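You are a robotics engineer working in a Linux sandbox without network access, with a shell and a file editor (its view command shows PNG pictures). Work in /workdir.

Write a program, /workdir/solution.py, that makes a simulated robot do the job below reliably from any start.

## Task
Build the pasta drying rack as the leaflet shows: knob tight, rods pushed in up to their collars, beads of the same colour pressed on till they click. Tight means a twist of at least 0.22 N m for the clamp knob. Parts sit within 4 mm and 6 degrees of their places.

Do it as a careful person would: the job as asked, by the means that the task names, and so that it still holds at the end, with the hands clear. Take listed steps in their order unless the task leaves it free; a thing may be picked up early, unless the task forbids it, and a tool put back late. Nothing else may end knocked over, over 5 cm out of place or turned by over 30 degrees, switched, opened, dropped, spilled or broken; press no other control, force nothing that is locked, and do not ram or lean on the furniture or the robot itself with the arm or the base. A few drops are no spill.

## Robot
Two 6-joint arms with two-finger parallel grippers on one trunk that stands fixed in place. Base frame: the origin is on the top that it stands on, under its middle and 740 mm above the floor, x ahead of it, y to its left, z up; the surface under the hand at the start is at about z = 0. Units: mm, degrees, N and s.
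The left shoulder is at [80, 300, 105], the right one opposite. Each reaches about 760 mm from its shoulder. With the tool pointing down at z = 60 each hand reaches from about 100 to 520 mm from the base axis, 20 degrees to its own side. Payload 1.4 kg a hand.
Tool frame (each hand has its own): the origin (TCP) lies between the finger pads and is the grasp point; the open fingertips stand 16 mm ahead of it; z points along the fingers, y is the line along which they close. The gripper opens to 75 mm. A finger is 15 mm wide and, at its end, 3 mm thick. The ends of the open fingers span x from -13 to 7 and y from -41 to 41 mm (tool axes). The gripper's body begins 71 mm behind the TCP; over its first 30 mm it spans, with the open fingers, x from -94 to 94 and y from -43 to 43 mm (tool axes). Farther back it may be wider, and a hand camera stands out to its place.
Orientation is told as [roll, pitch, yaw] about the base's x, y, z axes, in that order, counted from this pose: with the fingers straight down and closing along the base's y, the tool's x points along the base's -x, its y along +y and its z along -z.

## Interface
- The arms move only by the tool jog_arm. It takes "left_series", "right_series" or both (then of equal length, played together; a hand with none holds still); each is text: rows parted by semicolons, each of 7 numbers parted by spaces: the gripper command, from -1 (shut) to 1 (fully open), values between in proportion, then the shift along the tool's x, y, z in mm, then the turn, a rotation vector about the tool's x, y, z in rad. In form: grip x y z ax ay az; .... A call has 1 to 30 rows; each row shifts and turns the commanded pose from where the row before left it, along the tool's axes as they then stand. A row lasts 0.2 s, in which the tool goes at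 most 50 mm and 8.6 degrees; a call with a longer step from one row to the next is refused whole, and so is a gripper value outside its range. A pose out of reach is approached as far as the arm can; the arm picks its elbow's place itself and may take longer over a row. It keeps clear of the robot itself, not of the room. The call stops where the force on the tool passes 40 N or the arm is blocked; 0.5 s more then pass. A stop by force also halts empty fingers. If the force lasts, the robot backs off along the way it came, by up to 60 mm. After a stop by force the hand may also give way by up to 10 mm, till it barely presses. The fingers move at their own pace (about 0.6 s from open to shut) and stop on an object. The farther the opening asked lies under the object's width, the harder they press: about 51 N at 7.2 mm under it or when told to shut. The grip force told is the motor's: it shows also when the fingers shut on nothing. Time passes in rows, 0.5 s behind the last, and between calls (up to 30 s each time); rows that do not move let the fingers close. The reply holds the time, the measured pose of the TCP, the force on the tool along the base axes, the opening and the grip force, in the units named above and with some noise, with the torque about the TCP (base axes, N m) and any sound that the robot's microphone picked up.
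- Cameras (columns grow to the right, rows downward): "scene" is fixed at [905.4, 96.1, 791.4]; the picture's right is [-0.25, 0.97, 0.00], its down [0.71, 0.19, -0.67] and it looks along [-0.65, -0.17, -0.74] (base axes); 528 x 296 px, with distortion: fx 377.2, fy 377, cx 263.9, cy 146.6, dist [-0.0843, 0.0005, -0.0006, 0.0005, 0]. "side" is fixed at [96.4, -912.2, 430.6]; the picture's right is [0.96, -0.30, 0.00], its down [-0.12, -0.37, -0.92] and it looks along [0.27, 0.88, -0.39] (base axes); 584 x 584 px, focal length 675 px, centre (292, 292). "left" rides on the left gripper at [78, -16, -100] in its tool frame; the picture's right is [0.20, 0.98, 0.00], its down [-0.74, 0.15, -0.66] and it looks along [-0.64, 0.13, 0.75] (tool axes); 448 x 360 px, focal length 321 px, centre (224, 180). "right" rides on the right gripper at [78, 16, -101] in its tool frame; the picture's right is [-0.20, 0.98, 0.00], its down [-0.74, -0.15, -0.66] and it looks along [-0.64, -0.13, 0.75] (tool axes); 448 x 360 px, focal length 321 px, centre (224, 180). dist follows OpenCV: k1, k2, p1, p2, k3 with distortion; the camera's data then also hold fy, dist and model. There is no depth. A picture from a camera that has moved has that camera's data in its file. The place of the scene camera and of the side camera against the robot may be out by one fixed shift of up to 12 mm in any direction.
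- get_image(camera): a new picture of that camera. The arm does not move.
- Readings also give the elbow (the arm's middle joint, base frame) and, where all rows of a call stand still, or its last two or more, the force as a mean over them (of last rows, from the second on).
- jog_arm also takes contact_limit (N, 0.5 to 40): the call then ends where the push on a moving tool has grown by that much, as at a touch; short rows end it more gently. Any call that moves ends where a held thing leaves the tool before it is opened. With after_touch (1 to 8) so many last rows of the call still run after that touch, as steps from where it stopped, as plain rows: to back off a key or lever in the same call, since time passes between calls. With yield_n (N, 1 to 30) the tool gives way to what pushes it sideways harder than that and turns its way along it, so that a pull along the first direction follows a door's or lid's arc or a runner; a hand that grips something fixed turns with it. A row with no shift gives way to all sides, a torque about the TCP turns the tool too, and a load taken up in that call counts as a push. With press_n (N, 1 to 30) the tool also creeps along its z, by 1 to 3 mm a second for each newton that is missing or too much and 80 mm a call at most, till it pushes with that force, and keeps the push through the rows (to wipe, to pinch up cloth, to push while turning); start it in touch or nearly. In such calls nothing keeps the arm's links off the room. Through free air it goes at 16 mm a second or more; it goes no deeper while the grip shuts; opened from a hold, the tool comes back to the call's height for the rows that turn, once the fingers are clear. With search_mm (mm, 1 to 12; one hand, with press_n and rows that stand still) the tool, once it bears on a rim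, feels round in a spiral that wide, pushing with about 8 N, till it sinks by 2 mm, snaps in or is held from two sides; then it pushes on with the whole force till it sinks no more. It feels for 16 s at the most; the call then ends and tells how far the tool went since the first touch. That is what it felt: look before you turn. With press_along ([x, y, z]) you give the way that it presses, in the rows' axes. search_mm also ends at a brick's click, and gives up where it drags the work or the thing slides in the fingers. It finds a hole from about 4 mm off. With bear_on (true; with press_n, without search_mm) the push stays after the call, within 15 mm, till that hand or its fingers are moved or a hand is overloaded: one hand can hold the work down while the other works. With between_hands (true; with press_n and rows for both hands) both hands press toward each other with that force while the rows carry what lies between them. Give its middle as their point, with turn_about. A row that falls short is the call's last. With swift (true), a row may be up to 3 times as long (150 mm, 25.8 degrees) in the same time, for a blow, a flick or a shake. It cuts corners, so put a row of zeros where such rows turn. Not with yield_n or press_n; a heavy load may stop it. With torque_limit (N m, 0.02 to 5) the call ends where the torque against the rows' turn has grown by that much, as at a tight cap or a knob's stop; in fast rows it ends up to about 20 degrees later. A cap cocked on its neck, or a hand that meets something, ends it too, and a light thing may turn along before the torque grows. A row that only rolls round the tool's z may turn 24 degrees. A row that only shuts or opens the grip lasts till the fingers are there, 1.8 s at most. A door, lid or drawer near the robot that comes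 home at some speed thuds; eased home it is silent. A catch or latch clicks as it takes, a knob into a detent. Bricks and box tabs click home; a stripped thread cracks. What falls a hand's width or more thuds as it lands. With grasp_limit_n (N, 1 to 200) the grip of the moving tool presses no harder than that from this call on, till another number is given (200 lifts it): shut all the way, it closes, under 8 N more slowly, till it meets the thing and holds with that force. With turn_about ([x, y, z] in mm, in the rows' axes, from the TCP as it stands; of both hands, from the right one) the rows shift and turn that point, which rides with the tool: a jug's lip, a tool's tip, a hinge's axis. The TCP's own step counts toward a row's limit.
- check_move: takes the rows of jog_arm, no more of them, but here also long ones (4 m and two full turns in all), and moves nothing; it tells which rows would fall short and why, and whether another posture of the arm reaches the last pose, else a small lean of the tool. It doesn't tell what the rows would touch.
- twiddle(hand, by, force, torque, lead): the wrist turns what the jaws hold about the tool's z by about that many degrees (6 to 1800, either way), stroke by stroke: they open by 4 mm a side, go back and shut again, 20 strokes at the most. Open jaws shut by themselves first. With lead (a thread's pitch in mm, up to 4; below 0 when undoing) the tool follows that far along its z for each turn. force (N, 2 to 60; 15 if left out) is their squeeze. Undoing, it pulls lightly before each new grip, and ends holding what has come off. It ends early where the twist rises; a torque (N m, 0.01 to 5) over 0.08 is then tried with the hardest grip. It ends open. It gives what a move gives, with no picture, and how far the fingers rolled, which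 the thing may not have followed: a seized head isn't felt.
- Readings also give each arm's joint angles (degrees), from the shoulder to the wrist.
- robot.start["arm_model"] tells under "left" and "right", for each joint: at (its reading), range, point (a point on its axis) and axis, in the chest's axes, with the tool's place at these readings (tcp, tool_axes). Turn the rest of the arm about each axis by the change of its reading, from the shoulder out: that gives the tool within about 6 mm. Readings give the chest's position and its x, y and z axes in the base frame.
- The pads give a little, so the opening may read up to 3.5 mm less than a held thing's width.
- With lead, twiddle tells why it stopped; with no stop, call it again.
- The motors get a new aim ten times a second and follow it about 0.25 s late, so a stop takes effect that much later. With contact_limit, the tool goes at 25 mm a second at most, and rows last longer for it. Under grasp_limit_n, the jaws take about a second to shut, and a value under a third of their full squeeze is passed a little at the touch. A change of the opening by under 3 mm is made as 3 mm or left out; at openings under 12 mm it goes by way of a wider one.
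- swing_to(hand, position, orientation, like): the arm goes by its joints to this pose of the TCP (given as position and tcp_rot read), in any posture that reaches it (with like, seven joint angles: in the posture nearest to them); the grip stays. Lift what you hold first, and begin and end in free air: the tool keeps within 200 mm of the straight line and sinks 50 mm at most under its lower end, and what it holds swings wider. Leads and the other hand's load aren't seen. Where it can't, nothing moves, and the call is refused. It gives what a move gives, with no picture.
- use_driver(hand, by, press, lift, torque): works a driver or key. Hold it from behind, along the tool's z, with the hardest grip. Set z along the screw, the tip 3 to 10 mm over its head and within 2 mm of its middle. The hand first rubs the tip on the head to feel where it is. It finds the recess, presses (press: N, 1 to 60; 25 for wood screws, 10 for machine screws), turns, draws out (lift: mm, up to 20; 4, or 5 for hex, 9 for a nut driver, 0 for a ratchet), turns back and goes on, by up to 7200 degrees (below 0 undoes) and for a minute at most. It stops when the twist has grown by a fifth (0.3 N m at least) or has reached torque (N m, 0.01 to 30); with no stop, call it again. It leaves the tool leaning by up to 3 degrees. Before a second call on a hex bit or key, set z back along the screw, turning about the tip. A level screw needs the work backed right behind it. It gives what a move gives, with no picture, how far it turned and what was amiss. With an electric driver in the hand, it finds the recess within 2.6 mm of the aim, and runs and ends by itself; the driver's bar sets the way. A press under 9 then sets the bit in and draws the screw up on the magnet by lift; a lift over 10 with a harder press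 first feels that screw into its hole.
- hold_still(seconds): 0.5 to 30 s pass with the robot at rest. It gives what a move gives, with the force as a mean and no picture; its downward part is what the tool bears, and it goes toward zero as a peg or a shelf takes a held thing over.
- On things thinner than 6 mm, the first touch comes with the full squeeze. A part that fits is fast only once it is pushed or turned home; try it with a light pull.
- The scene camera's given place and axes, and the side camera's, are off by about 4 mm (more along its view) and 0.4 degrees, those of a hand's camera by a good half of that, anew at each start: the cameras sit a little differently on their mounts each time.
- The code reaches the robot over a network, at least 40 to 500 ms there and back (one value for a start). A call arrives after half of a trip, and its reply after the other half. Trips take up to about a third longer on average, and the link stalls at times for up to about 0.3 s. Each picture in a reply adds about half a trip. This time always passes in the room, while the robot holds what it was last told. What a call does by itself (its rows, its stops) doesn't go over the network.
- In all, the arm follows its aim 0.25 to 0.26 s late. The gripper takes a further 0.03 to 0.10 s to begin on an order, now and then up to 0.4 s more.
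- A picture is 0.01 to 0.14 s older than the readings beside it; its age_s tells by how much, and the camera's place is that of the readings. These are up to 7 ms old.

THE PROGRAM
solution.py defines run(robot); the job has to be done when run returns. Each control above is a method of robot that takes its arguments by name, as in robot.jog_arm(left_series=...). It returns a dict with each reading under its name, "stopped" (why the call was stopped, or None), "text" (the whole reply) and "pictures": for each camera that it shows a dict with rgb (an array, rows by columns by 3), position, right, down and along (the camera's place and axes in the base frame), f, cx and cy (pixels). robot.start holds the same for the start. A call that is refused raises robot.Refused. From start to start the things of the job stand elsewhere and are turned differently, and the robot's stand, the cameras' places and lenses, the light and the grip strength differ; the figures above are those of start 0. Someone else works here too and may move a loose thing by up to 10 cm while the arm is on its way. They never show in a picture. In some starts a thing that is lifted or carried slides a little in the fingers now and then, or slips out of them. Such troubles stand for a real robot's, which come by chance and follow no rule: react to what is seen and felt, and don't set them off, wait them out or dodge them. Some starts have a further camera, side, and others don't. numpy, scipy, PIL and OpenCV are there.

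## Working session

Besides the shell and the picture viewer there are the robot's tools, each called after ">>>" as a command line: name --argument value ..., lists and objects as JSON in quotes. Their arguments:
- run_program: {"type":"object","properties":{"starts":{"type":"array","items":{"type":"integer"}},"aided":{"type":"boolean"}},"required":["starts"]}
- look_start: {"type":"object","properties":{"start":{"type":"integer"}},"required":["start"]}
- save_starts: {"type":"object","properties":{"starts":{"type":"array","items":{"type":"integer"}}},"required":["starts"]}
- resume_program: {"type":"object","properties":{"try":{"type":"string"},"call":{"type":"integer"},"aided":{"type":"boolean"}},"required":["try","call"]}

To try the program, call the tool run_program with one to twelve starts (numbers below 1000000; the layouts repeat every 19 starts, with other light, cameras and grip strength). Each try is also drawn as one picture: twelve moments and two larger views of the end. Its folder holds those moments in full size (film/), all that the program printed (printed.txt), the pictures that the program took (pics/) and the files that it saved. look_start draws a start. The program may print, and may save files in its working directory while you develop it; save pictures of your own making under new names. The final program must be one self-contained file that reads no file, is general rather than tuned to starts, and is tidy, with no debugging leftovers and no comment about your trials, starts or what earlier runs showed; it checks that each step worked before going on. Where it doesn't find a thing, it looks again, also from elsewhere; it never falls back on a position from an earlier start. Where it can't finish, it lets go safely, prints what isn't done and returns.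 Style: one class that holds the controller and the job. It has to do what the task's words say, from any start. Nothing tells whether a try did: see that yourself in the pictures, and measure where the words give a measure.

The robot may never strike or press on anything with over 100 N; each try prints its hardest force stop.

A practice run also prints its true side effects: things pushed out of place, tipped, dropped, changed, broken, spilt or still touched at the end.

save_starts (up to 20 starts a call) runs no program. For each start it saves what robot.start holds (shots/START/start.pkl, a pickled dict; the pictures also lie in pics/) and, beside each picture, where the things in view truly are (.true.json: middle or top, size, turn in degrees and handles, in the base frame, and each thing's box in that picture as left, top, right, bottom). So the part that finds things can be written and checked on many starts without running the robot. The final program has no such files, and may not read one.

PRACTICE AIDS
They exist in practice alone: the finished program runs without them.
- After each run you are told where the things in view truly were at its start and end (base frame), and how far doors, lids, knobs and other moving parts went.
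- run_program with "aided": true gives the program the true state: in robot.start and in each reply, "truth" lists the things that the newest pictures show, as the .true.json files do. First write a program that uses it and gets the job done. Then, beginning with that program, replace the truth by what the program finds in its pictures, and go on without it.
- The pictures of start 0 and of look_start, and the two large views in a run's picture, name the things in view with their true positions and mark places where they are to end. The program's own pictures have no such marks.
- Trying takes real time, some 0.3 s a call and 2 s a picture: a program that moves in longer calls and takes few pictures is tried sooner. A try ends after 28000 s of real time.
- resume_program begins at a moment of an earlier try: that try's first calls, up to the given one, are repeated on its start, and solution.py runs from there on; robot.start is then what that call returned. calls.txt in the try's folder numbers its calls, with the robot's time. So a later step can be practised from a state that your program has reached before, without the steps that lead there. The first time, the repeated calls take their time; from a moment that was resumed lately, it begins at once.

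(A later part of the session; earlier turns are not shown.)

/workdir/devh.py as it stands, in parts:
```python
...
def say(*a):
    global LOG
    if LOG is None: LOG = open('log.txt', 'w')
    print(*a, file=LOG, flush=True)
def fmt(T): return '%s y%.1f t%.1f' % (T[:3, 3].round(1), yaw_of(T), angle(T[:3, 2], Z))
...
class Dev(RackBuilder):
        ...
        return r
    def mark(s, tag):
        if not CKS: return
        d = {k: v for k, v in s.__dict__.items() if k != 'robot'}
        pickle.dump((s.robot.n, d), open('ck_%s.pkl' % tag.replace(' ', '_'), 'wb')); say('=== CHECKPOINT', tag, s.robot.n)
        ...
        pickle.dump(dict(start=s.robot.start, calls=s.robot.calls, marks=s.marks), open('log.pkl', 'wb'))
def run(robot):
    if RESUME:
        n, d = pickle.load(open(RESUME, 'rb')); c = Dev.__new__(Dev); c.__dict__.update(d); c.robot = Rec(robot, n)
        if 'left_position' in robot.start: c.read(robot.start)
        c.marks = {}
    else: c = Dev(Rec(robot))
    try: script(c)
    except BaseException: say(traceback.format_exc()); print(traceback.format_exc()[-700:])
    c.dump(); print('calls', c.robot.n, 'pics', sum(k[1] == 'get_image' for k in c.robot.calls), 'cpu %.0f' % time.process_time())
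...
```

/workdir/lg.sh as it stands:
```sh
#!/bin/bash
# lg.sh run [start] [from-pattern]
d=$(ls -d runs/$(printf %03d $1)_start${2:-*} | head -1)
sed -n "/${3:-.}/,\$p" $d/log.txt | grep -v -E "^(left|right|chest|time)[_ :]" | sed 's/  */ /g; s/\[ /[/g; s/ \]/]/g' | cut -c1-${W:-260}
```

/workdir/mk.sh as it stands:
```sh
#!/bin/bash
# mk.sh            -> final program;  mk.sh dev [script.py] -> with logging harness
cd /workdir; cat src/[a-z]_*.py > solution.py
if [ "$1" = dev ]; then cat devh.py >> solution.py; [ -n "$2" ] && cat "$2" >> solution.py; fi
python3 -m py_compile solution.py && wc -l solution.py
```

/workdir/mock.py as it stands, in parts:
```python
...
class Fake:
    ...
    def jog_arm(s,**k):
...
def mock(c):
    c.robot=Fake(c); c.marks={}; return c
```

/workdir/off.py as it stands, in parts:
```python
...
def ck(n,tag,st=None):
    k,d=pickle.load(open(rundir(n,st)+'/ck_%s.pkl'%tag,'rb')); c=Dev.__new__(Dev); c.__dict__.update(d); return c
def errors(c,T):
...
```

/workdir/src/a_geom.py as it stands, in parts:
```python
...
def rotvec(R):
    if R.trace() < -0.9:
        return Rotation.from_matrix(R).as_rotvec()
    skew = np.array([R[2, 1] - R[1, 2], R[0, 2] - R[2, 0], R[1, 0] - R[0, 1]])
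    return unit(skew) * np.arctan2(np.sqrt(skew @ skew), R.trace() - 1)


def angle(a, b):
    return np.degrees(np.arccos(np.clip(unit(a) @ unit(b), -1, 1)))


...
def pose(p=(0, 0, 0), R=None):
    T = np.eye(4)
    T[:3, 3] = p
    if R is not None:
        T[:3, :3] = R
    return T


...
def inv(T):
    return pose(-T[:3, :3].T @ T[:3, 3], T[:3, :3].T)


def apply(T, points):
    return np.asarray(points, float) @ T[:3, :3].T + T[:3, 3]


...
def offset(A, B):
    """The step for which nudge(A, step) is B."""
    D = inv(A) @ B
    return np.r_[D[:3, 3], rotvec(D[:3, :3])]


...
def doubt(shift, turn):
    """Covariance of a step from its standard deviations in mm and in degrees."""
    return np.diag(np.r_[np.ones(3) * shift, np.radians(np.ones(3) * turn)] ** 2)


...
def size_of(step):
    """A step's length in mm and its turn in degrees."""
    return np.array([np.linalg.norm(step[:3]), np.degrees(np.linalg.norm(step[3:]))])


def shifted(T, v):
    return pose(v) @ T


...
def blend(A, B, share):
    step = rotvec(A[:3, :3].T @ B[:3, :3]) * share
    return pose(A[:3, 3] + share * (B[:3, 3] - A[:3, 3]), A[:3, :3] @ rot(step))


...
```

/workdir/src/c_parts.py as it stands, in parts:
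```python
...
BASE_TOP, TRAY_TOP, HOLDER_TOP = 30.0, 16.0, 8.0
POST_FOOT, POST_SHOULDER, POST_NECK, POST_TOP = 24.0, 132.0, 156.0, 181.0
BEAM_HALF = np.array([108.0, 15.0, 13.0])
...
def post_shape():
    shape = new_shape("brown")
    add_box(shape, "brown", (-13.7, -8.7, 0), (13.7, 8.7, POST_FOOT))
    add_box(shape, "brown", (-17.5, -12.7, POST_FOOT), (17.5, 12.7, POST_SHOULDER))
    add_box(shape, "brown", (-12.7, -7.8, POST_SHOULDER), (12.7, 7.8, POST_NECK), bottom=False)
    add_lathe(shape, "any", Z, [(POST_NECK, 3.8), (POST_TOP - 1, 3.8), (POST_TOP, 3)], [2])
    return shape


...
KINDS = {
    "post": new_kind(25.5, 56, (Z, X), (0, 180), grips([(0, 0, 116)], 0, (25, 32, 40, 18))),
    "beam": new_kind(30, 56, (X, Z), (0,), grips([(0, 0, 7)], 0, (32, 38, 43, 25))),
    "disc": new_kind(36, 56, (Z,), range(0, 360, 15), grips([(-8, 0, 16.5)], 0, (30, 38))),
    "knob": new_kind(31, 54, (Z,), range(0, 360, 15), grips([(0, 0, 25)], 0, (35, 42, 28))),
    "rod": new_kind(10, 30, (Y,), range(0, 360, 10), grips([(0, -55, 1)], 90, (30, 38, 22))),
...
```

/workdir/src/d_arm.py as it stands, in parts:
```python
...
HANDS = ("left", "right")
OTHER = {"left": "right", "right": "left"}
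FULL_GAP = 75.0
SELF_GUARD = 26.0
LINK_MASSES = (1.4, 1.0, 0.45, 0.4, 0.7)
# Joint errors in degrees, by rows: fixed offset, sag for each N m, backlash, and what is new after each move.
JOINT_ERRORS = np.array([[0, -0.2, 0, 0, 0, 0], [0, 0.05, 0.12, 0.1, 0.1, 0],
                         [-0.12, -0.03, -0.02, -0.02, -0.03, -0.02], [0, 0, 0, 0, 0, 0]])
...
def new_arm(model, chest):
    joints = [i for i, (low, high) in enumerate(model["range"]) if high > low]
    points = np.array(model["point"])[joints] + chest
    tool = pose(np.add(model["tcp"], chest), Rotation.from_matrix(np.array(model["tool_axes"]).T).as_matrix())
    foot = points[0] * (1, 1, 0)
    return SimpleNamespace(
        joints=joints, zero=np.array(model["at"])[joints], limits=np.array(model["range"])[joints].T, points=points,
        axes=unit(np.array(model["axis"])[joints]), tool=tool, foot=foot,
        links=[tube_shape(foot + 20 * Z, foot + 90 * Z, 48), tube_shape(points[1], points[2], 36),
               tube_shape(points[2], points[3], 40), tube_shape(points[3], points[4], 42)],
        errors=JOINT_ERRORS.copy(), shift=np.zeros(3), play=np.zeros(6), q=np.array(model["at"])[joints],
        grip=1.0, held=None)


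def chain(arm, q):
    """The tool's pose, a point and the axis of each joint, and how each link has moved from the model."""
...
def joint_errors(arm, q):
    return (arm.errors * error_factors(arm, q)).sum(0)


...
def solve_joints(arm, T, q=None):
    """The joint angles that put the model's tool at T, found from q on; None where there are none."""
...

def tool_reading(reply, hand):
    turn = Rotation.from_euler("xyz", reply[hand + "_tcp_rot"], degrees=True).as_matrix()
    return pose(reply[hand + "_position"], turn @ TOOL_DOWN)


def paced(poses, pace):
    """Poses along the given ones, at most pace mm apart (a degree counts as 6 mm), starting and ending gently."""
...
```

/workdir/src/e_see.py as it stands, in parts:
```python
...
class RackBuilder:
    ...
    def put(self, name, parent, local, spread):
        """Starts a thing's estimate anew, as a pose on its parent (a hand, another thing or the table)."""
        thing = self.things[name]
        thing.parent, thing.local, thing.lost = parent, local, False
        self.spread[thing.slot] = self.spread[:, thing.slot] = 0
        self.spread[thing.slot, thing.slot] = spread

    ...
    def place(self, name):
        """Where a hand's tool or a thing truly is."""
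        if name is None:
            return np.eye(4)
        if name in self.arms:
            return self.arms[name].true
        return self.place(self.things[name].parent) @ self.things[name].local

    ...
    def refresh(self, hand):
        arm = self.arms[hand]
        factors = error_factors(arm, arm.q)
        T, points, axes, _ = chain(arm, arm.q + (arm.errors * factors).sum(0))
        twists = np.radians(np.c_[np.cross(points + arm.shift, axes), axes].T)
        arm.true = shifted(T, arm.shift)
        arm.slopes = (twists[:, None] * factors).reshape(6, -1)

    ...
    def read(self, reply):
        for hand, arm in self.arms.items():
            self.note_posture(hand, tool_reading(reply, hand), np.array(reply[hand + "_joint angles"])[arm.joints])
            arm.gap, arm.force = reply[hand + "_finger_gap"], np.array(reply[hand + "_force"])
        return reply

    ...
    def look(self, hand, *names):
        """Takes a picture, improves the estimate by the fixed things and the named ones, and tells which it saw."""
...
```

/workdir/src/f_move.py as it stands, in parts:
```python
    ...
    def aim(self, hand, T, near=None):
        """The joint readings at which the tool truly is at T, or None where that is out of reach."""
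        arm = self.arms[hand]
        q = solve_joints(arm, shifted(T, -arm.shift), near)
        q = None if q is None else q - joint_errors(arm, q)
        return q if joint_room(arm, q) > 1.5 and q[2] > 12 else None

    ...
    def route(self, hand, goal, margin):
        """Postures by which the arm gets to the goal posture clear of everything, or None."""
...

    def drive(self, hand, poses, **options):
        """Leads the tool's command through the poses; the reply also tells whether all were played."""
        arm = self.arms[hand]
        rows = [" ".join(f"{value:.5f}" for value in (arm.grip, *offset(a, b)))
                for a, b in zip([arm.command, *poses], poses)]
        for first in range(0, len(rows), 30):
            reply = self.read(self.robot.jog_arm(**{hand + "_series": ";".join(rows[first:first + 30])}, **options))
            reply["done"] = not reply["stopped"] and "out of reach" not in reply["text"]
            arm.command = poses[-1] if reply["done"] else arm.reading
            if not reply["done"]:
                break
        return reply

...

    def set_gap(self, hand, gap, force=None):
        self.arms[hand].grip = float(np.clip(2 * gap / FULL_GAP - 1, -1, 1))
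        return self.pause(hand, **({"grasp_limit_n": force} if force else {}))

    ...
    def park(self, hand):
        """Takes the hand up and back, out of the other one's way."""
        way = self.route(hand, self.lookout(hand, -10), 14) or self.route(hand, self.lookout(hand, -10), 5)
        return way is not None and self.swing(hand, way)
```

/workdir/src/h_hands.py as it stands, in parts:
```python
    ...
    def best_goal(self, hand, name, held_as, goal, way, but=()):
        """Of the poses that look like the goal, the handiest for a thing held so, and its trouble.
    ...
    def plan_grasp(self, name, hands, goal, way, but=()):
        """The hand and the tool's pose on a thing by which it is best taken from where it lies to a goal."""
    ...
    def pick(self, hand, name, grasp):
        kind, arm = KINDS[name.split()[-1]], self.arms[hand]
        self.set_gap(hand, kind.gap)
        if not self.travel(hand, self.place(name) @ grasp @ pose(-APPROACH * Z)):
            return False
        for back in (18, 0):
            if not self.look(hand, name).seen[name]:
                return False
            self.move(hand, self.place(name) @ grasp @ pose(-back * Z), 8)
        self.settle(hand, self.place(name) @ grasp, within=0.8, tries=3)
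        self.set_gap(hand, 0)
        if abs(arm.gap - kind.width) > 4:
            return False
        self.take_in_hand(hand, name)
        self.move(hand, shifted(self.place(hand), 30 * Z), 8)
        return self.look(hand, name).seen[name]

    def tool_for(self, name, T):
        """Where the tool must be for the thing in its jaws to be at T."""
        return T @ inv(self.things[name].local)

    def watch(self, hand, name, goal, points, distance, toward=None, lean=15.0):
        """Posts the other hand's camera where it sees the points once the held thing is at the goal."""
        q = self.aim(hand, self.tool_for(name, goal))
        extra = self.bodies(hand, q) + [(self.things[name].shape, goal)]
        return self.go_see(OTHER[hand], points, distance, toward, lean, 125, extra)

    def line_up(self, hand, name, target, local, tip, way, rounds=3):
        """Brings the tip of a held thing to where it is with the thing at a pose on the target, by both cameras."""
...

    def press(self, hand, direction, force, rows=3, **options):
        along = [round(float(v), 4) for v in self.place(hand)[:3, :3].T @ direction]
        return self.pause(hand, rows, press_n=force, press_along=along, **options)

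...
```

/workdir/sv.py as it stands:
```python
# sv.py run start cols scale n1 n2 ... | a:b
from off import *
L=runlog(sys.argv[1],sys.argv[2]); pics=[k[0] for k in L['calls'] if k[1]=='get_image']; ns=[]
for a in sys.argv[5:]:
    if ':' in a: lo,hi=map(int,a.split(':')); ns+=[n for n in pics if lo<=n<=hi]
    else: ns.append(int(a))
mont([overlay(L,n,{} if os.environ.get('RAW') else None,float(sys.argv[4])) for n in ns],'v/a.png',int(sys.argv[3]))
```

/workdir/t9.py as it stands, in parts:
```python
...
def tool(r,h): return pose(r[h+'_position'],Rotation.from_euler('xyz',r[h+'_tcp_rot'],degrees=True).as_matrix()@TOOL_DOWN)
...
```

```bash
cd /workdir && python3 - <<'E'
p='src/c_parts.py'; s=open(p).read()
s=s.replace("= 24.0, 132.0, 156.0, 181.0","= 22.0, 131.5, 155.5, 181.0")
s=s.replace("""(-13.7, -8.7, 0), (13.7, 8.7, POST_FOOT)""","(-13.4, -9, 0), (13.4, 9, POST_FOOT)")
s=s.replace("(-17.5, -12.7, POST_FOOT), (17.5, 12.7, POST_SHOULDER)","(-17.3, -12.7, POST_FOOT), (17.3, 12.7, POST_SHOULDER)")
s=s.replace("(-12.7, -7.8, POST_SHOULDER), (12.7, 7.8, POST_NECK)","(-12.5, -7.9, POST_SHOULDER), (12.5, 7.9, POST_NECK)")
s=s.replace("[(POST_NECK, 3.8), (POST_TOP - 1, 3.8), (POST_TOP, 3)]","[(POST_NECK, 3.6), (POST_TOP - 0.7, 3.6), (POST_TOP, 3)]")
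open(p,'w').write(s)

p='src/d_arm.py'; s=open(p).read()
s=s.replace("SELF_GUARD = 26.0\n","""SELF_GUARD = 26.0
STIFFNESS = np.radians([80, 80, 80, 10, 10, 10])  # N m for each degree by which a joint trails its command
FRICTION = 0.25  # degrees by which a moving joint trails its command
""")
s=s.replace("""play=np.zeros(6), q=np.array(model["at"])[joints],
        grip=1.0, held=None)""","""play=np.zeros(6), q=np.array(model["at"])[joints],
        slack=np.zeros(6), sag=np.zeros(6), push=np.zeros(6), grip=1.0, held=None)""")
s=s.replace('''def tool_reading(''','''def flex(arm, q, force, twist=(0, 0, 0), point=(0, 0, 0)):
    """By how many degrees the command must lead the joints for the tool to exert a force (N) and a twist (N m)."""
    T, points, axes, _ = chain(arm, q)
    return ((np.cross(apply(T, point) - points, force) / 1000 + twist) * axes).sum(1) / STIFFNESS


def tool_reading(''')
open(p,'w').write(s)

p='src/f_move.py'; s=open(p).read()
a=s.index("    def drive(self"); b=s.index("    def set_gap")
s=s[:a]+'''    def drive(self, ways, **options):
        """Leads each hand's command through its poses; the reply also tells whether all were played."""
        count, before = max(map(len, ways.values())), {hand: (self.arms[hand].q, self.aimed(hand)) for hand in ways}
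        ways = {hand: [self.arms[hand].command, *poses, *poses[-1:] * (count - len(poses))] for hand, poses in ways.items()}
        for first in range(0, count, 30):
            parts = {hand: poses[first:first + 31] for hand, poses in ways.items()}
            series = {hand + "_series": ";".join(" ".join(f"{value:.5f}" for value in (self.arms[hand].grip, *offset(a, b)))
                                                 for a, b in zip(poses, poses[1:])) for hand, poses in parts.items()}
            reply = self.read(self.robot.jog_arm(**series, **options))
            reply["done"] = not reply["stopped"] and "out of reach" not in reply["text"]
            for hand, poses in parts.items():
                self.arms[hand].command = poses[-1] if reply["done"] else self.arms[hand].reading
            if not reply["done"]:
                break
        for hand, (q, aimed) in before.items():
            arm = self.arms[hand]
            arm.push = arm.push * reply["done"]
            arm.slack = np.where(np.abs(arm.q - q) > 0.08, FRICTION * np.sign(arm.q - q),
                                 np.clip(arm.slack + self.aimed(hand) - aimed, -FRICTION, FRICTION)) * reply["done"]
        return reply

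    def aimed(self, hand):
        """The joint angles that the arm is told to take."""
        arm = self.arms[hand]
        q = solve_joints(arm, arm.command, arm.q)
        return arm.q if q is None else q

    def pause(self, hand, rows=1, **options):
        return self.drive({hand: [self.arms[hand].command] * rows}, **options)

    def weigh(self, hand):
        """Notes how the joints sag under their command; for a tool that hangs free."""
        arm = self.arms[hand]
        arm.sag = np.clip(self.aimed(hand) - arm.q - arm.slack - arm.push, -1.2, 1.2)

    def swing(self, hand, postures):
        """Goes through postures, straight in the joints."""
        arm = self.arms[hand]
        steps = np.vstack([np.linspace(a, b, 12)[:-1] for a, b in zip(postures, postures[1:])] + postures[-1:])
        arm.push = np.zeros(6)
        reply = self.drive({hand: paced([arm.command] + [chain(arm, q)[0] for q in steps[1:]], 30 if arm.held else 45)})
        last = postures[-1] - postures[-2]
        arm.play = np.where(np.abs(last) > 1, np.sign(last), arm.play)
        arm.slack = FRICTION * arm.play
        self.refresh(hand)
        self.weigh(hand)
        return reply["done"]

    def travel(self, hand, T, margin=14.0):
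        """Takes the tool to T on a free way."""
        goal = self.aim(hand, T)
        way = None if goal is None else self.route(hand, goal, margin) or self.route(hand, goal, margin / 2)
        return way is not None and self.swing(hand, way)

    def commands(self, hand, poses, pace, force=(0, 0, 0), twist=(0, 0, 0), point=(0, 0, 0)):
        """The commands that take the tool straight through the poses in spite of the joints' friction and sag,
        and have it end pushing with a force and a twist at a point of the tool."""
        arm = self.arms[hand]
        postures = [arm.q]
        for T in paced([arm.true, *poses], pace):
            q = solve_joints(arm, shifted(T, -arm.shift), postures[-1])
            postures.append(postures[-1] if q is None else q - joint_errors(arm, q))
        slack, push, commands = arm.slack, flex(arm, postures[-1], force, twist, point), [arm.command]
        for before, q, share in zip(postures, postures[1:], np.linspace(0, 1, len(postures))[1:]):
            slack = np.clip(slack + 4 * (q - before), -FRICTION, FRICTION)
            command = chain(arm, q + arm.sag + slack + arm.push + share * (push - arm.push))[0]
            count = int(size_of(offset(commands[-1], command))[1] / max(pace / 5, 2)) + 1
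            commands += [blend(commands[-1], command, part) for part in np.linspace(0, 1, count + 1)[1:]]
        arm.push = push
        return commands[1:]

    def move(self, hand, T, pace=15.0, force=(0, 0, 0), twist=(0, 0, 0), point=(0, 0, 0), **options):
        """Takes the tool straight to T."""
        return self.drive({hand: self.commands(hand, [T], pace, force, twist, point)}, **options)

    def settle(self, hand, goal, point=(0, 0, 0), within=0.7, tries=4, free=(0, 0, 0)):
        """Works a free tool on until a point of it is where it would be at the goal.

        A miss along the direction free counts for less."""
        for _ in range(tries):
            self.weigh(hand)
            miss = apply(self.place(hand), point) - apply(goal, point)
            if (np.linalg.norm(miss - 0.7 * (miss @ free) * np.asarray(free)) < within
                    and size_of(offset(self.place(hand), goal))[1] < 1.2 * within):
                return True
            if not self.move(hand, goal, 8)["done"]:
                break
        self.weigh(hand)
        return False

'''+s[b:]
open(p,'w').write(s)

p='devh.py'; s=open(p).read()
a=s.index("    def drive("); b=s.index("    def mark(")
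s=s[:a]+'''    def drive(s, ways, **o):
        p0 = {h: s.arms[h].true[:3, 3] for h in ways}; r = super().drive(ways, **o)
        known = ('time', 'left', 'right', 'chest')
        extra = [l[:110] for l in r['text'].split('\\n') if not l.startswith(known) or 'reach' in l or ' hand' in l]
        for h, poses in ways.items():
            a = s.arms[h]
            say('#%d t%.0f %s %dr %s d%s at%s dq%s F%s M%s g%.1f %s' % (s.robot.n, s.robot.t, h[0], len(poses), {k: np.round(v, 2).tolist() for k, v in o.items()} or '', (a.true[:3, 3] - p0[h]).round(1), a.true[:3, 3].round(1),
                (s.aimed(h) - a.q).round(1), a.force, r[h + '_moment'], a.gap, ' | '.join(extra)))
        return r
    def truth(s, *names):
        for k, v in s.robot.truth.items():
            if any(all(w in k for w in n.split()) for n in names) and 'holder' not in k: say('      TRUTH', k, v['centre'], 'yaw', v['yaw'], 'tilt', v['tilt'], v['foot_top_z'], '@%d' % v['n'])
'''+s[b:]
s=s.replace("        c.marks = {}\n","        c.marks = {}; upgrade(c)\n")
s=s.replace("def run(robot):\n    if RESUME","""def upgrade(c):
    fresh = new_arm(dict(range=[[0,1]]*6, point=np.zeros((6,3)), tcp=np.zeros(3), tool_axes=np.eye(3), at=np.zeros(6), axis=np.ones((6,3))), np.zeros(3)) if 0 else None
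    for a in c.arms.values():
        for k in ('slack', 'sag', 'push'): a.__dict__.setdefault(k, np.zeros(6))
    for n, t in c.things.items():
        w = n.split(); f = globals().get(w[-1] + '_shape')
        if f: t.shape = f(*w[:-1])
def run(robot):
    if RESUME""").replace("    fresh = new_arm(dict(range=[[0,1]]*6, point=np.zeros((6,3)), tcp=np.zeros(3), tool_axes=np.eye(3), at=np.zeros(6), axis=np.ones((6,3))), np.zeros(3)) if 0 else None\n","")
open(p,'w').write(s)
p='off.py'; s=open(p).read()
s=s.replace("c.__dict__.update(d); return c","c.__dict__.update(d); upgrade(c); return c")
open(p,'w').write(s)

p='src/h_hands.py'; s=open(p).read()
s=s.replace("""            self.move(hand, self.place(name) @ grasp @ pose(-back * Z), 8)
""","""            self.weigh(hand)
            self.move(hand, self.place(name) @ grasp @ pose(-back * Z), 8)
""")
a=s.index("    def press(")
s=s[:a]+'''    def insert(self, hand, name, target, local, tip, way, depth):
        """Slides a held thing in along a way (in the target's axes) by the depth. Tells how far it stays short."""
        def goal(back):
            return self.tool_for(name, self.place(target) @ shifted(local, -back * way))

        def short():
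            return (local[:3, 3] - (inv(self.place(target)) @ self.place(name))[:3, 3]) @ way

        self.move(hand, goal(depth - 7), 3)
        if short() < depth - 4:
            self.move(hand, goal(-1), 5)
        return short()

    def let_go(self, hand, name, parent, local, spread, back=45.0):
        """Opens the jaws on a thing that now sits on a parent, and draws the tool back along the fingers."""
        self.move(hand, self.place(hand))
        self.set_gap(hand, KINDS[name.split()[-1]].gap)
        self.arms[hand].held = None
        self.put(name, parent, local, spread)
        self.move(hand, self.place(hand) @ pose(-back * Z), 10)
'''
open(p,'w').write(s)
E
cat > ex10.py <<'E'
RESUME='/workdir/runs/012_start5/ck_post_done.pkl'
def st(c,ref,h='left'):
    a=c.arms[h]; say('     off',(c.place(h)-ref)[:3,3],np.degrees(rotvec(c.place(h)[:3,:3]@ref[:3,:3].T)))
def mount(c,name,target,seat,depth,tip,over,see,hands=('left','right')):
    way=[(0,0,0),(0,0,depth+5),(0,0,over+8)]
    hand,grasp=c.plan_grasp(name,list(hands),c.place(target)@seat,way,[target])
    say('grasp',hand,grasp[:3,3],angle(grasp[:3,2],-Z))
    c.park(OTHER[hand])
    ok=c.pick(hand,name,grasp); say('picked',ok); c.mark(name+'_up')
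    assert ok
    cost,goal=c.best_goal(hand,name,c.things[name].local,c.place(target)@seat,way,[target])
    local=inv(c.place(target))@goal
    assert c.travel(hand,c.tool_for(name,shifted(c.place(target)@local,(over+8)*Z)))
    say('watch',c.watch(hand,name,shifted(goal,(depth+5)*Z),apply(c.place(target),see),230,70 if hand=='left' else -70,35))
    if over>depth:
        say('line',c.line_up(hand,name,target,shifted(local,(over+5)*Z),tip,Z,1))
        c.move(hand,c.tool_for(name,shifted(c.place(target)@local,(depth+4)*Z)),6)
    say('line',c.line_up(hand,name,target,shifted(local,(depth+4)*Z),tip,Z)); c.truth(name,target)
    c.mark(name+'_over')
    goal=c.tool_for(name,c.place(target)@local); st(c,goal,hand)
    say('short',c.insert(hand,name,target,local,tip,-Z,depth)); st(c,goal,hand)
    c.move(hand,goal,force=-6*Z); st(c,goal,hand)
    for eye in HANDS: c.look(eye,target,name)
    say('rel',fmt(inv(c.place(target))@c.place(name))); c.truth(name,target)
    c.mark(name+'_in')
    return hand,local
def script(c):
    c.put('post','base',pose((0,0,8)),doubt(.5,.5))
    for name,target,z,depth,tip,over,see in (
        ('beam','post',144.5,24,(0,0,-13),50,[(0,0,150),(0,0,175)]),):
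        hand,local=mount(c,name,target,pose((0,0,z)),depth,tip,over,see)
        c.let_go(hand,name,target,local,doubt((.5,.5,2),1))
        for eye in HANDS: c.look(eye,*{'base','post',name})
        say('rel',fmt(inv(c.place(target))@c.place(name))); c.truth(name,target); c.mark(name+'_done')
E
./mk.sh dev ex10.py; cat > t26.py <<'E'
from mock import *
exec(open(sys.argv[1]).read())
c=mock(ck(RESUME.split('/')[3][:3],RESUME.split('ck_')[1][:-4],RESUME.split('start')[1].split('/')[0])); CKS=False
c.look=lambda hand,*names: SimpleNamespace(seen={n:True for n in names})
script(c)
E
python3 t26.py ex10.py | cut -c1-150
```

```text
1550 solution.py
grasp right [0. 0. 7.] 32.0
#1 t4 l 15r  d[-41.2 370.1  48.6] at[248.5 331.7 205.7] dq[0. 0. 0. 0. 0. 0.] F[0. 0. 0.] M[0, 0, 0] g56.0 
#2 t4 r 1r  d[-1.3 -0.1  0.2] at[ 275.2 -179.8  159.2] dq[0. 0. 0. 0. 0. 0.] F[0. 0. 0.] M[0, 0, 0] g56.0 
#3 t9 r 21r  d[ 32.6 291.2 -80.9] at[307.9 111.4  78.3] dq[0. 0. 0. 0. 0. 0.] F[0. 0. 0.] M[0, 0, 0] g56.0 
#4 t11 r 6r  d[ 16.9   0.2 -29.2] at[324.8 111.6  49.1] dq[0. 0. 0. 0. 0. 0.] F[0. 0. 0.] M[0, 0, 0] g56.0 
#5 t12 r 4r  d[  9.3   0.3 -12.9] at[334.1 111.9  36.2] dq[0. 0. 0. 0. 0. 0.] F[0. 0. 0.] M[0, 0, 0] g56.0 
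#6 t13 r 1r  d[-1.8  1.2 -0.5] at[332.3 113.1  35.7] dq[0. 0. 0. 0. 0. 0.] F[0. 0. 0.] M[0, 0, 0] g56.0 
#7 t13 r 1r  d[ 1.9 -1.3  0.5] at[334.2 111.8  36.2] dq[0. 0. 0. 0. 0. 0.] F[0. 0. 0.] M[0, 0, 0] g56.0 
#8 t14 r 1r  d[-1.9  1.3 -0.4] at[332.3 113.1  35.8] dq[0. 0. 0. 0. 0. 0.] F[0. 0. 0.] M[0, 0, 0] g56.0 
#9 t15 r 1r  d[0. 0. 0.] at[332.3 113.1  35.8] dq[0. 0. 0. 0. 0. 0.] F[0. 0. 0.] M[0, 0, 0] g30.0 
#10 t16 r 6r  d[-0.1 -0.2 35. ] at[332.2 113.   70.8] dq[0. 0. 0. 0. 0. 0.] F[0. 0. 0.] M[0, 0, 0] g30.0 
picked True
#11 t19 r 13r  d[ -19.4 -149.6  147.2] at[312.8 -36.7 218. ] dq[0. 0. 0. 0. 0. 0.] F[0. 0. 0.] M[0, 0, 0] g30.0 
#12 t23 l 13r  d[   8.3 -285.7  -10. ] at[256.8  46.  195.7] dq[0. 0. 0. 0. 0. 0.] F[0. 0. 0.] M[0, 0, 0] g56.0 
watch True
#13 t23 r 2r  d[ 1.2  1.2 -2.8] at[314.  -35.4 215.2] dq[0. 0. 0. 0. 0. 0.] F[0. 0. 0.] M[0, 0, 0] g30.0 
#14 t24 r 2r  d[-2.5 -3.2 -1.1] at[311.6 -38.6 214.1] dq[0. 0. 0. 0. 0. 0.] F[0. 0. 0.] M[0, 0, 0] g30.0 
#15 t25 r 2r  d[2.5 3.2 1.1] at[314.  -35.4 215.2] dq[0. 0. 0. 0. 0. 0.] F[0. 0. 0.] M[0, 0, 0] g30.0 
#16 t26 r 2r  d[-2.4 -3.1 -1.1] at[311.6 -38.6 214.1] dq[0. 0. 0. 0. 0. 0.] F[0. 0. 0.] M[0, 0, 0] g30.0 
line True
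#17 t28 r 7r  d[  2.3   3.4 -25.9] at[313.9 -35.2 188.2] dq[0. 0. 0. 0. 0. 0.] F[0. 0. 0.] M[0, 0, 0] g30.0 
#18 t29 r 2r  d[-2.4 -3.5 -1.1] at[311.5 -38.7 187.1] dq[0. 0. 0. 0. 0. 0.] F[0. 0. 0.] M[0, 0, 0] g30.0 
#19 t30 r 2r  d[2.7 3.6 1.2] at[314.1 -35.2 188.3] dq[0. 0. 0. 0. 0. 0.] F[0. 0. 0.] M[0, 0, 0] g30.0 
#20 t31 r 2r  d[-3.3 -3.  -1.4] at[310.8 -38.2 186.9] dq[0. 0. 0. 0. 0. 0.] F[0. 0. 0.] M[0, 0, 0] g30.0 
#21 t32 r 2r  d[3.9 2.4 1.5] at[314.8 -35.8 188.4] dq[0. 0. 0. 0. 0. 0.] F[0. 0. 0.] M[0, 0, 0] g30.0 
#22 t33 r 2r  d[-4.1 -2.3 -1.6] at[310.7 -38.1 186.9] dq[0. 0. 0. 0. 0. 0.] F[0. 0. 0.] M[0, 0, 0] g30.0 
#23 t33 r 2r  d[4.2 2.4 1.7] at[314.8 -35.7 188.5] dq[0. 0. 0. 0. 0. 0.] F[0. 0. 0.] M[0, 0, 0] g30.0 
#24 t34 r 2r  d[-4.3 -2.5 -1.7] at[310.6 -38.2 186.8] dq[0. 0. 0. 0. 0. 0.] F[0. 0. 0.] M[0, 0, 0] g30.0 
#25 t35 r 2r  d[4.5 2.8 1.9] at[315.1 -35.4 188.7] dq[0. 0. 0. 0. 0. 0.] F[0. 0. 0.] M[0, 0, 0] g30.0 
#26 t36 r 3r  d[-5.5 -4.1 -2.7] at[309.6 -39.4 186. ] dq[0. 0. 0. 0. 0. 0.] F[0. 0. 0.] M[0, 0, 0] g30.0 
#27 t37 r 3r  d[6.3 5.2 2.2] at[316.  -34.3 188.2] dq[0. 0. 0. 0. 0. 0.] F[0. 0. 0.] M[0, 0, 0] g30.0 
#28 t38 r 2r  d[-6.5 -5.3 -1.2] at[309.5 -39.6 187.1] dq[0. 0. 0. 0. 0. 0.] F[0. 0. 0.] M[0, 0, 0] g30.0 
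#29 t39 r 2r  d[6.4 5.3 1.2] at[316.  -34.3 188.2] dq[0. 0. 0. 0. 0. 0.] F[0. 0. 0.] M[0, 0, 0] g30.0 
line False
     off [ 3.26  2.55 28.56] [ 0.38 -0.56 -0.52]
#30 t41 r 7r  d[ -5.2  -3.7 -11.6] at[310.7 -38.  176.6] dq[0. 0. 0. 0. 0. 0.] F[0. 0. 0.] M[0, 0, 0] g30.0 
#31 t43 r 6r  d[  0.3  -0.5 -18.1] at[311.  -38.4 158.5] dq[0. 0. 0. 0. 0. 0.] F[0. 0. 0.] M[0, 0, 0] g30.0 
short -1.167672652620638
     off [-1.67 -1.61 -1.17] [-0.02  0.1   0.11]
#32 t44 r 2r  d[ -9.9  -9.5 -17.4] at[301.1 -47.9 141.1] dq[0. 0. 0. 0. 0. 0.] F[0. 0. 0.] M[0, 0, 0] g30.0 
     off [-11.54 -11.13 -18.53] [-4.07  4.03  0.34]
rel [-13.4 -10.1 125.9] y0.2 t5.7
#33 t45 r 1r  d[-4.1 -1.8 -3.2] at[297.1 -49.7 138. ] dq[0. 0. 0. 0. 0. 0.] F[0. 0. 0.] M[0, 0, 0] g30.0 
#34 t45 r 1r  d[0. 0. 0.] at[297.1 -49.7 138. ] dq[0. 0. 0. 0. 0. 0.] F[0. 0. 0.] M[0, 0, 0] g56.0 
#35 t47 r 7r  d[-23.8  -0.7  41.8] at[273.2 -50.4 179.8] dq[0. 0. 0. 0. 0. 0.] F[0. 0. 0.] M[0, 0, 0] g56.0 
rel [  0.    0.  144.5] y0.0 t0.0
```

>>> resume_program --try "012_start5" --call 65 --aided true

```text
start 5: the program ran to its end; ended at 158 s after 29 calls; force stops 0; side effects: none; picture: runs/018_start5/film.png
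truly, at the start (base frame, mm): pasta rack base middle [312.0, -37.0, 15.0], turned -83.0 degrees; pasta rack post middle [413.0, 276.0, 95.0], turned -90.0 degrees; pasta rack beam middle [332.0, 112.0, 29.0], turned -90.0 degrees; clamp disc middle [358.0, 276.0, 22.0], turned -90.0 degrees; red drying rod middle [316.0, -284.0, 29.0], turned 2.0 degrees; yellow drying rod middle [366.0, -283.0, 29.0], turned 2.0 degrees; green drying rod middle [416.0, -281.0, 29.0], turned 2.0 degrees; blue drying rod middle [266.0, -286.0, 29.0], turned 2.0 degrees; clamp knob middle [349.0, 204.0, 31.0], turned -55.0 degrees; red end bead middle [248.0, 202.0, 26.0], turned 159.0 degrees; yellow end bead middle [303.0, 202.0, 26.0], turned 159.0 degrees; green end bead middle [248.0, 277.0, 26.0], turned 159.0 degrees; blue end bead middle [303.0, 277.0, 26.0], turned 159.0 degrees; rod holder middle [340.0, -284.0, 15.0], turned -88.0 degrees; pasta rack parts holder middle [332.0, 192.0, 9.0], turned -90.0 degrees; pasta drying rack leaflet middle [565.0, -40.0, 133.0], turned -90.0 degrees
truly, at the end (base frame, mm): pasta rack base middle [312.0, -37.0, 15.0], turned -83.0 degrees; pasta rack post middle [312.0, -37.0, 99.0], turned -83.0 degrees; pasta rack beam middle [317.0, -36.0, 171.0], turned -83.0 degrees; clamp disc middle [358.0, 276.0, 22.0], turned -90.0 degrees; red drying rod middle [316.0, -284.0, 29.0], turned 2.0 degrees; yellow drying rod middle [366.0, -283.0, 29.0], turned 2.0 degrees; green drying rod middle [416.0, -281.0, 29.0], turned 2.0 degrees; blue drying rod middle [266.0, -286.0, 29.0], turned 2.0 degrees; clamp knob middle [349.0, 204.0, 31.0], turned -55.0 degrees; red end bead middle [248.0, 202.0, 26.0], turned 159.0 degrees; yellow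 end bead middle [303.0, 202.0, 26.0], turned 159.0 degrees; green end bead middle [248.0, 277.0, 26.0], turned 159.0 degrees; blue end bead middle [303.0, 277.0, 26.0], turned 159.0 degrees; pasta rack parts holder middle [332.0, 192.0, 9.0], turned -90.0 degrees; pasta drying rack leaflet middle [565.0, -40.0, 133.0], turned -90.0 degrees; rod holder middle [340.0, -284.0, 15.0], turned -88.0 degrees
calls 94 pics 11 cpu 5
```

```bash
cd /workdir && W=190 ./lg.sh 18
```

```text
grasp right [0. 0. 7.] 32.0
#66 t117 l 15r d[-39. 370.3 47.9] at[250.8 331.9 205.2] dq[-0.3 0. -0.1 0.6 -0.2 -0.1] F[2.7 -0.4 3.5] M[0.05, 0.03, 0.01] g56.4 
#67 t118 r 1r d[-0.2 0.8 0.3] at[275.4 -179.3 159.4] dq[-0.1 -0.1 0.2 -0. -0.1 -0.3] F[-0.3 0.7 -1.5] M[0.02, 0.02, -0.01] g56.1 
#68 t123 r 21r d[33.8 290. -77.7] at[309.2 110.7 81.6] dq[0.2 0.6 -0.3 0.2 -0.1 0.3] F[1. 1. 0.3] M[-0.04, 0.08, 0.04] g56.1 
#69 t123 PIC right
 tray True m0.72 n47 d[0.6 -1.2 3.3] [0.1 0. 0.1] -> [333.1 192.7 -0.2] y-0.5 t0.3
 beam True m0.85 n225 d[-0.7 -0.4 -0.6] [0. -0.1 0.] -> [333.1 112.2 28.9] y-0.4 t0.1
#70 t126 r 6r d[15.7 -0. -28.3] at[324.4 112.2 50.6] dq[-0.1 0.3 0.5 -0.4 -0.4 -0.4] F[0.5 1. 1.2] M[-0.01, 0.01, 0.03] g56.1 
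#71 t126 PIC right
 beam True m0.74 n234 d[0.7 -0.4 -0.4] [-0. 0. 0.1] -> [333.1 112.2 28.8] y-0.4 t0.1
#72 t128 r 5r d[9.3 -0.5 -14.6] at[333.5 112.2 35.5] dq[0.1 0.2 0.6 -0.4 -0.1 -0.3] F[0.1 0.7 1.9] M[-0.01, -0.01, -0.04] g56.1 
#73 t130 r 1r d[-0.3 -0.8 -1.2] at[333.3 111.3 34.3] dq[0.1 0.2 0.3 -0.3 -0.2 -0.2] F[0.7 2.2 1.6] M[-0.07, 0.08, -0.05] g29.7 
#74 t132 r 6r d[-1.5 -3. 24.] at[331.8 108.4 58.3] dq[0. -0.8 -0.1 -0.3 0.3 -0.2] F[-0.5 -1. -1.2] M[0.06, 0.02, -0.02] g29.7 
#75 t132 PIC right
 beam True m0.67 n214 d[-1.8 0.3 0.5] [-0.1 0.3 -0.3] -> [330. 108.5 53.] y-0.5 t1.7
picked True
=== CHECKPOINT beam_up 75
#76 t136 r 12r d[-15.8 -143.8 155.2] at[316.1 -35.4 213.3] dq[0. -0.6 0.3 -0.3 0. -0.2] F[0.7 1.9 0.1] M[0.0, 0.0, -0.02] g29.7 
#77 t140 l 14r d[24.9 -273.8 -9.6] at[275.1 58.2 195.] dq[0.2 0.2 -0.2 -0.2 -0.2 -0.1] F[1.3 0.4 1.5] M[0.1, 0.04, 0.06] g56.4 
watch True
#78 t140 PIC left
 holder True m0.68 n113 d[-1. -2.3 4.5] [-0.3 0.1 -0.4] -> [341.3 -284.2 -0.1] y2.0 t0.2
 post True m0.75 n203 d[-1.1 1. 0.5] [-1. 0.3 1.] -> [313.1 -36.1 8.5] y7.6 t0.5
 beam True m0.82 n118 d[1.2 1.5 0.3] [0.2 -0.1 0.] -> [315.4 -34.6 208.4] y6.9 t0.4
#79 t140 PIC right
 beam False m0.48 n214 d[-0.3 0. 0.1] [-0.2 -0. -0.] -> [315.4 -34.4 208.2] y7.0 t0.4
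#80 t142 r 2r d[-1.2 -0.4 -0.9] at[315.8 -34.8 212.4] dq[0.3 -0.8 0.3 -0.8 0.1 -0.3] F[0.8 -0.7 -1.6] M[0.05, 0.0, 0.04] g29.7 
line True
#81 t144 r 7r d[-1.4 -0.4 -25.3] at[314.5 -35.1 187.] dq[0.1 -0.9 0.7 -1.3 0.1 -0.5] F[0. 0.5 -0.4] M[0.0, 0.04, 0.01] g29.7 
#82 t144 PIC left
 post True m0.74 n168 d[-0.4 0.8 0.3] [-0.4 -0. 0.7] -> [313.1 -36. 8.5] y7.8 t0.5
 beam True m0.85 n150 d[0.5 0.7 0.] [0.1 0. -0.1] -> [313.2 -34.9 181.9] y7.6 t0.5
#83 t144 PIC right
 beam False m0.50 n214 d[-0.7 0.1 0.1] [-0.3 -0.1 0.] -> [313. -34.7 181.3] y7.8 t0.6
#84 t146 r 1r d[0.2 -0.5 -0.6] at[314.6 -35.1 185.8] dq[0.2 -0.7 0.3 -0.9 0.2 -0.2] F[1.3 1.2 -0.5] M[-0.03, 0.01, 0.01] g29.7 
#85 t147 r 1r d[0.1 0.8 -0.1] at[314.6 -34.3 185.6] dq[0.1 0.2 -0.7 0. 0.1 0.2] F[0. -0.3 -1.5] M[0.01, 0.02, 0.04] g29.7 
line True
 TRUTH pasta rack post [312.0, -37.0, 99.0] yaw -84.0 tilt 0 [8.0, 189.0] @85
 TRUTH pasta rack beam [311.0, -35.0, 180.0] yaw -82.0 tilt 0 [167.0, 194.0] @85
=== CHECKPOINT beam_over 85
 off [-0.16 0.36 27.79] [0.24 -0.23 -0.04]
#86 t149 r 6r d[0.5 0.7 -4.] at[315.2 -33.7 181.6] dq[-0. -0.2 0.5 -0.7 -0.2 -0.3] F[0.6 1.6 1.2] M[-0.04, 0.09, 0.01] g29.7 
short 23.781892786413493
 off [0.36 1.02 23.78] [0.52 -0.4 0.01]
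#87 t151 r 4r d[1.4 -0.3 -2.3] at[316.6 -34. 179.4] dq[-0.2 3. 2.8 1.6 -1.1 0.] F[-1.8 1. 12.9] M[-0.17, 0.1, -0.01] g29.7 
 off [1.8 0.72 21.52] [2.31 -1.86 0.14]
#88 t151 PIC left
 post True m0.79 n124 d[-0.1 0.5 0.3] [-0.3 0.6 0.8] -> [313. -35.9 8.4] y8.1 t0.7
 beam False m0.40 n159 d[0.5 -0.2 -0.7] [-0.2 0.6 0.] -> [315.5 -33.8 174.3] y8.0 t2.5
#89 t151 PIC right
 beam False m0.23 n215 d[-0.1 -0. -0.4] [-0. 0.2 -0.] -> [315.9 -34.1 174.2] y8.0 t2.4
rel [1.7 -0.1 165.9] y-0.1 t3.1
 TRUTH pasta rack post [314.0, -37.0, 99.0] yaw -83.0 tilt 1 [8.0, 189.0] @89
 TRUTH pasta rack beam [314.0, -35.0, 176.0] yaw -82.0 tilt 2 [162.0, 191.0] @89
=== CHECKPOINT beam_in 89
#90 t153 r 3r d[1. -1.5 1.4] at[318. -35.7 180.8] dq[-0.1 -0.2 -0.4 -0.2 -0.2 -0.1] F[1. 2.7 1.3] M[0.04, 0.05, -0.01] g29.7 
#91 t154 r 1r d[1.3 0.1 1.5] at[319.3 -35.6 182.2] dq[0.1 -0.2 -0.2 -0.2 -0.2 -0.2] F[-0.5 0. -0.5] M[0.02, -0.03, 0.01] g55.8 
#92 t156 r 7r d[-21.8 -4.4 41.9] at[297.4 -40. 224.1] dq[0.3 -0.6 0. 0.2 0.3 0.5] F[0.5 -1. -0.7] M[0.05, 0.01, 0.03] g55.8 
#93 t156 PIC left
 beam False m0.19 n184 d[0.3 0.1 0.8] [-0.1 0.4 -1.] -> [314. -34.4 152.8] y8.1 t0.7
 post True m0.58 n86 d[-0.3 0.4 0.2] [-0.3 -0.3 0.6] -> [313. -35.9 8.4] y8.2 t0.7
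#94 t156 PIC right
 holder False m0.40 n26 d[0.7 1.2 -0.3] [0. -0. 0.1] -> [341.2 -284.1 -0.1] y2.0 t0.2
 beam False m0.28 n129 d[-1.2 -0.2 -6.1] [-0.3 -0.4 -2.4] -> [313.7 -34.3 152.9] y8.2 t0.7
 post False m0.41 n44 d[-0.2 -1. -0.2] [0.5 0. -0.] -> [313. -35.9 8.4] y8.2 t0.7
rel [-0. 0. 144.5] y-0.0 t0.0
 TRUTH pasta rack post [312.0, -37.0, 99.0] yaw -83.0 tilt 0 [8.0, 189.0] @94
 TRUTH pasta rack beam [317.0, -36.0, 171.0] yaw -83.0 tilt 19 [123.0, 218.0] @94
=== CHECKPOINT beam_done 94
```

```bash
cd /workdir && python3 sv.py 18 5 2 1.8 82 83
```

```text
(no output)
```

View /workdir/v/a.png

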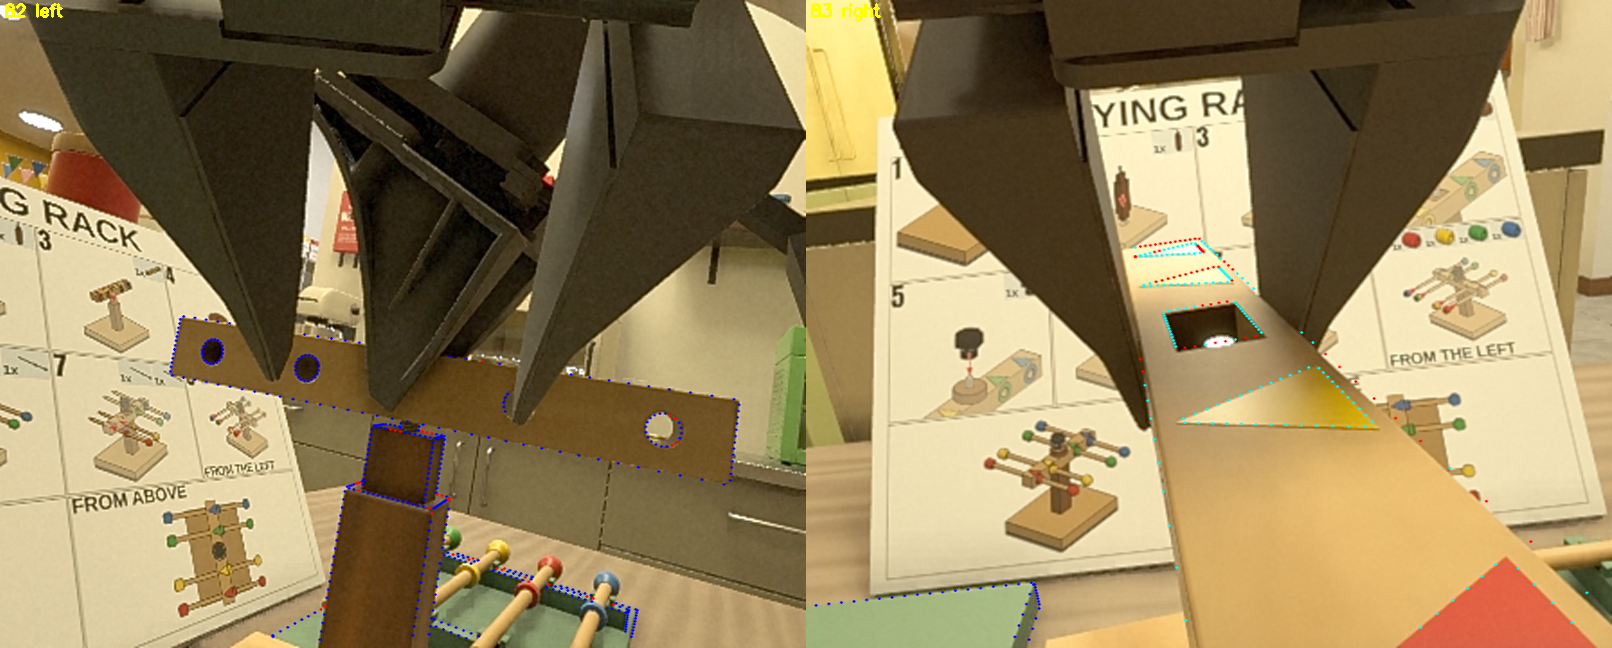

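```bash
cd /workdir && cat > ex11.py <<'E'
RESUME='/workdir/runs/018_start5/ck_beam_over.pkl'
def script(c):
    h='right'; local=pose((0,0,144.5)); P=c.place('post')
    def goal(x,y,z): return c.tool_for('beam',P@shifted(local,(x,y,z)))
    def rel(): return (inv(P)@c.place('beam'))[:3,3]-local[:3,3]
    for x,y in [(0,y) for y in np.arange(-4,.1,.5)]+[(x,-2) for x in (-2.5,-2,-1.5,-1,1,1.5,2,2.5,3)]:
        c.move(h,goal(x,y,27),5); c.settle(h,goal(x,y,27),within=.4,tries=4,free=Z); a=rel()
        c.move(h,goal(x,y,16),3); say('PECK',x,y,a,rel())
        c.move(h,goal(x,y,27),5)
E
./mk.sh dev ex11.py
```

```text
1525 solution.py
```

>>> resume_program --try "018_start5" --call 85 --aided true

```text
start 5: the program ran to its end; ended at 289 s after 109 calls; force stops 0; side effects: pr beam is still touched; picture: runs/019_start5/film.png
truly, at the start (base frame, mm): pasta rack base middle [312.0, -37.0, 15.0], turned -83.0 degrees; pasta rack post middle [413.0, 276.0, 95.0], turned -90.0 degrees; pasta rack beam middle [332.0, 112.0, 29.0], turned -90.0 degrees; clamp disc middle [358.0, 276.0, 22.0], turned -90.0 degrees; red drying rod middle [316.0, -284.0, 29.0], turned 2.0 degrees; yellow drying rod middle [366.0, -283.0, 29.0], turned 2.0 degrees; green drying rod middle [416.0, -281.0, 29.0], turned 2.0 degrees; blue drying rod middle [266.0, -286.0, 29.0], turned 2.0 degrees; clamp knob middle [349.0, 204.0, 31.0], turned -55.0 degrees; red end bead middle [248.0, 202.0, 26.0], turned 159.0 degrees; yellow end bead middle [303.0, 202.0, 26.0], turned 159.0 degrees; green end bead middle [248.0, 277.0, 26.0], turned 159.0 degrees; blue end bead middle [303.0, 277.0, 26.0], turned 159.0 degrees; rod holder middle [340.0, -284.0,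 15.0], turned -88.0 degrees; pasta rack parts holder middle [332.0, 192.0, 9.0], turned -90.0 degrees; pasta drying rack leaflet middle [565.0, -40.0, 133.0], turned -90.0 degrees
truly, at the end (base frame, mm): pasta rack base middle [312.0, -37.0, 15.0], turned -83.0 degrees; pasta rack post middle [313.0, -36.0, 99.0], turned -83.0 degrees; pasta rack beam middle [315.0, -36.0, 180.0], turned -82.0 degrees; clamp disc middle [358.0, 276.0, 22.0], turned -90.0 degrees; red drying rod middle [316.0, -284.0, 29.0], turned 2.0 degrees; yellow drying rod middle [366.0, -283.0, 29.0], turned 2.0 degrees; green drying rod middle [416.0, -281.0, 29.0], turned 2.0 degrees; blue drying rod middle [266.0, -286.0, 29.0], turned 2.0 degrees; clamp knob middle [349.0, 204.0, 31.0], turned -55.0 degrees; red end bead middle [248.0, 202.0, 26.0], turned 159.0 degrees; yellow end bead middle [303.0, 202.0, 26.0], turned 159.0 degrees; green end bead middle [248.0, 277.0, 26.0], turned 159.0 degrees; blue end bead middle [303.0, 277.0, 26.0], turned 159.0 degrees; pasta rack parts holder middle [332.0, 192.0, 9.0], turned -90.0 degrees; pasta drying rack leaflet middle [565.0, -40.0, 133.0], turned -90.0 degrees; rod holder middle [340.0, -284.0, 15.0], turned -88.0 degrees
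calls 194 pics 0 cpu 2
```

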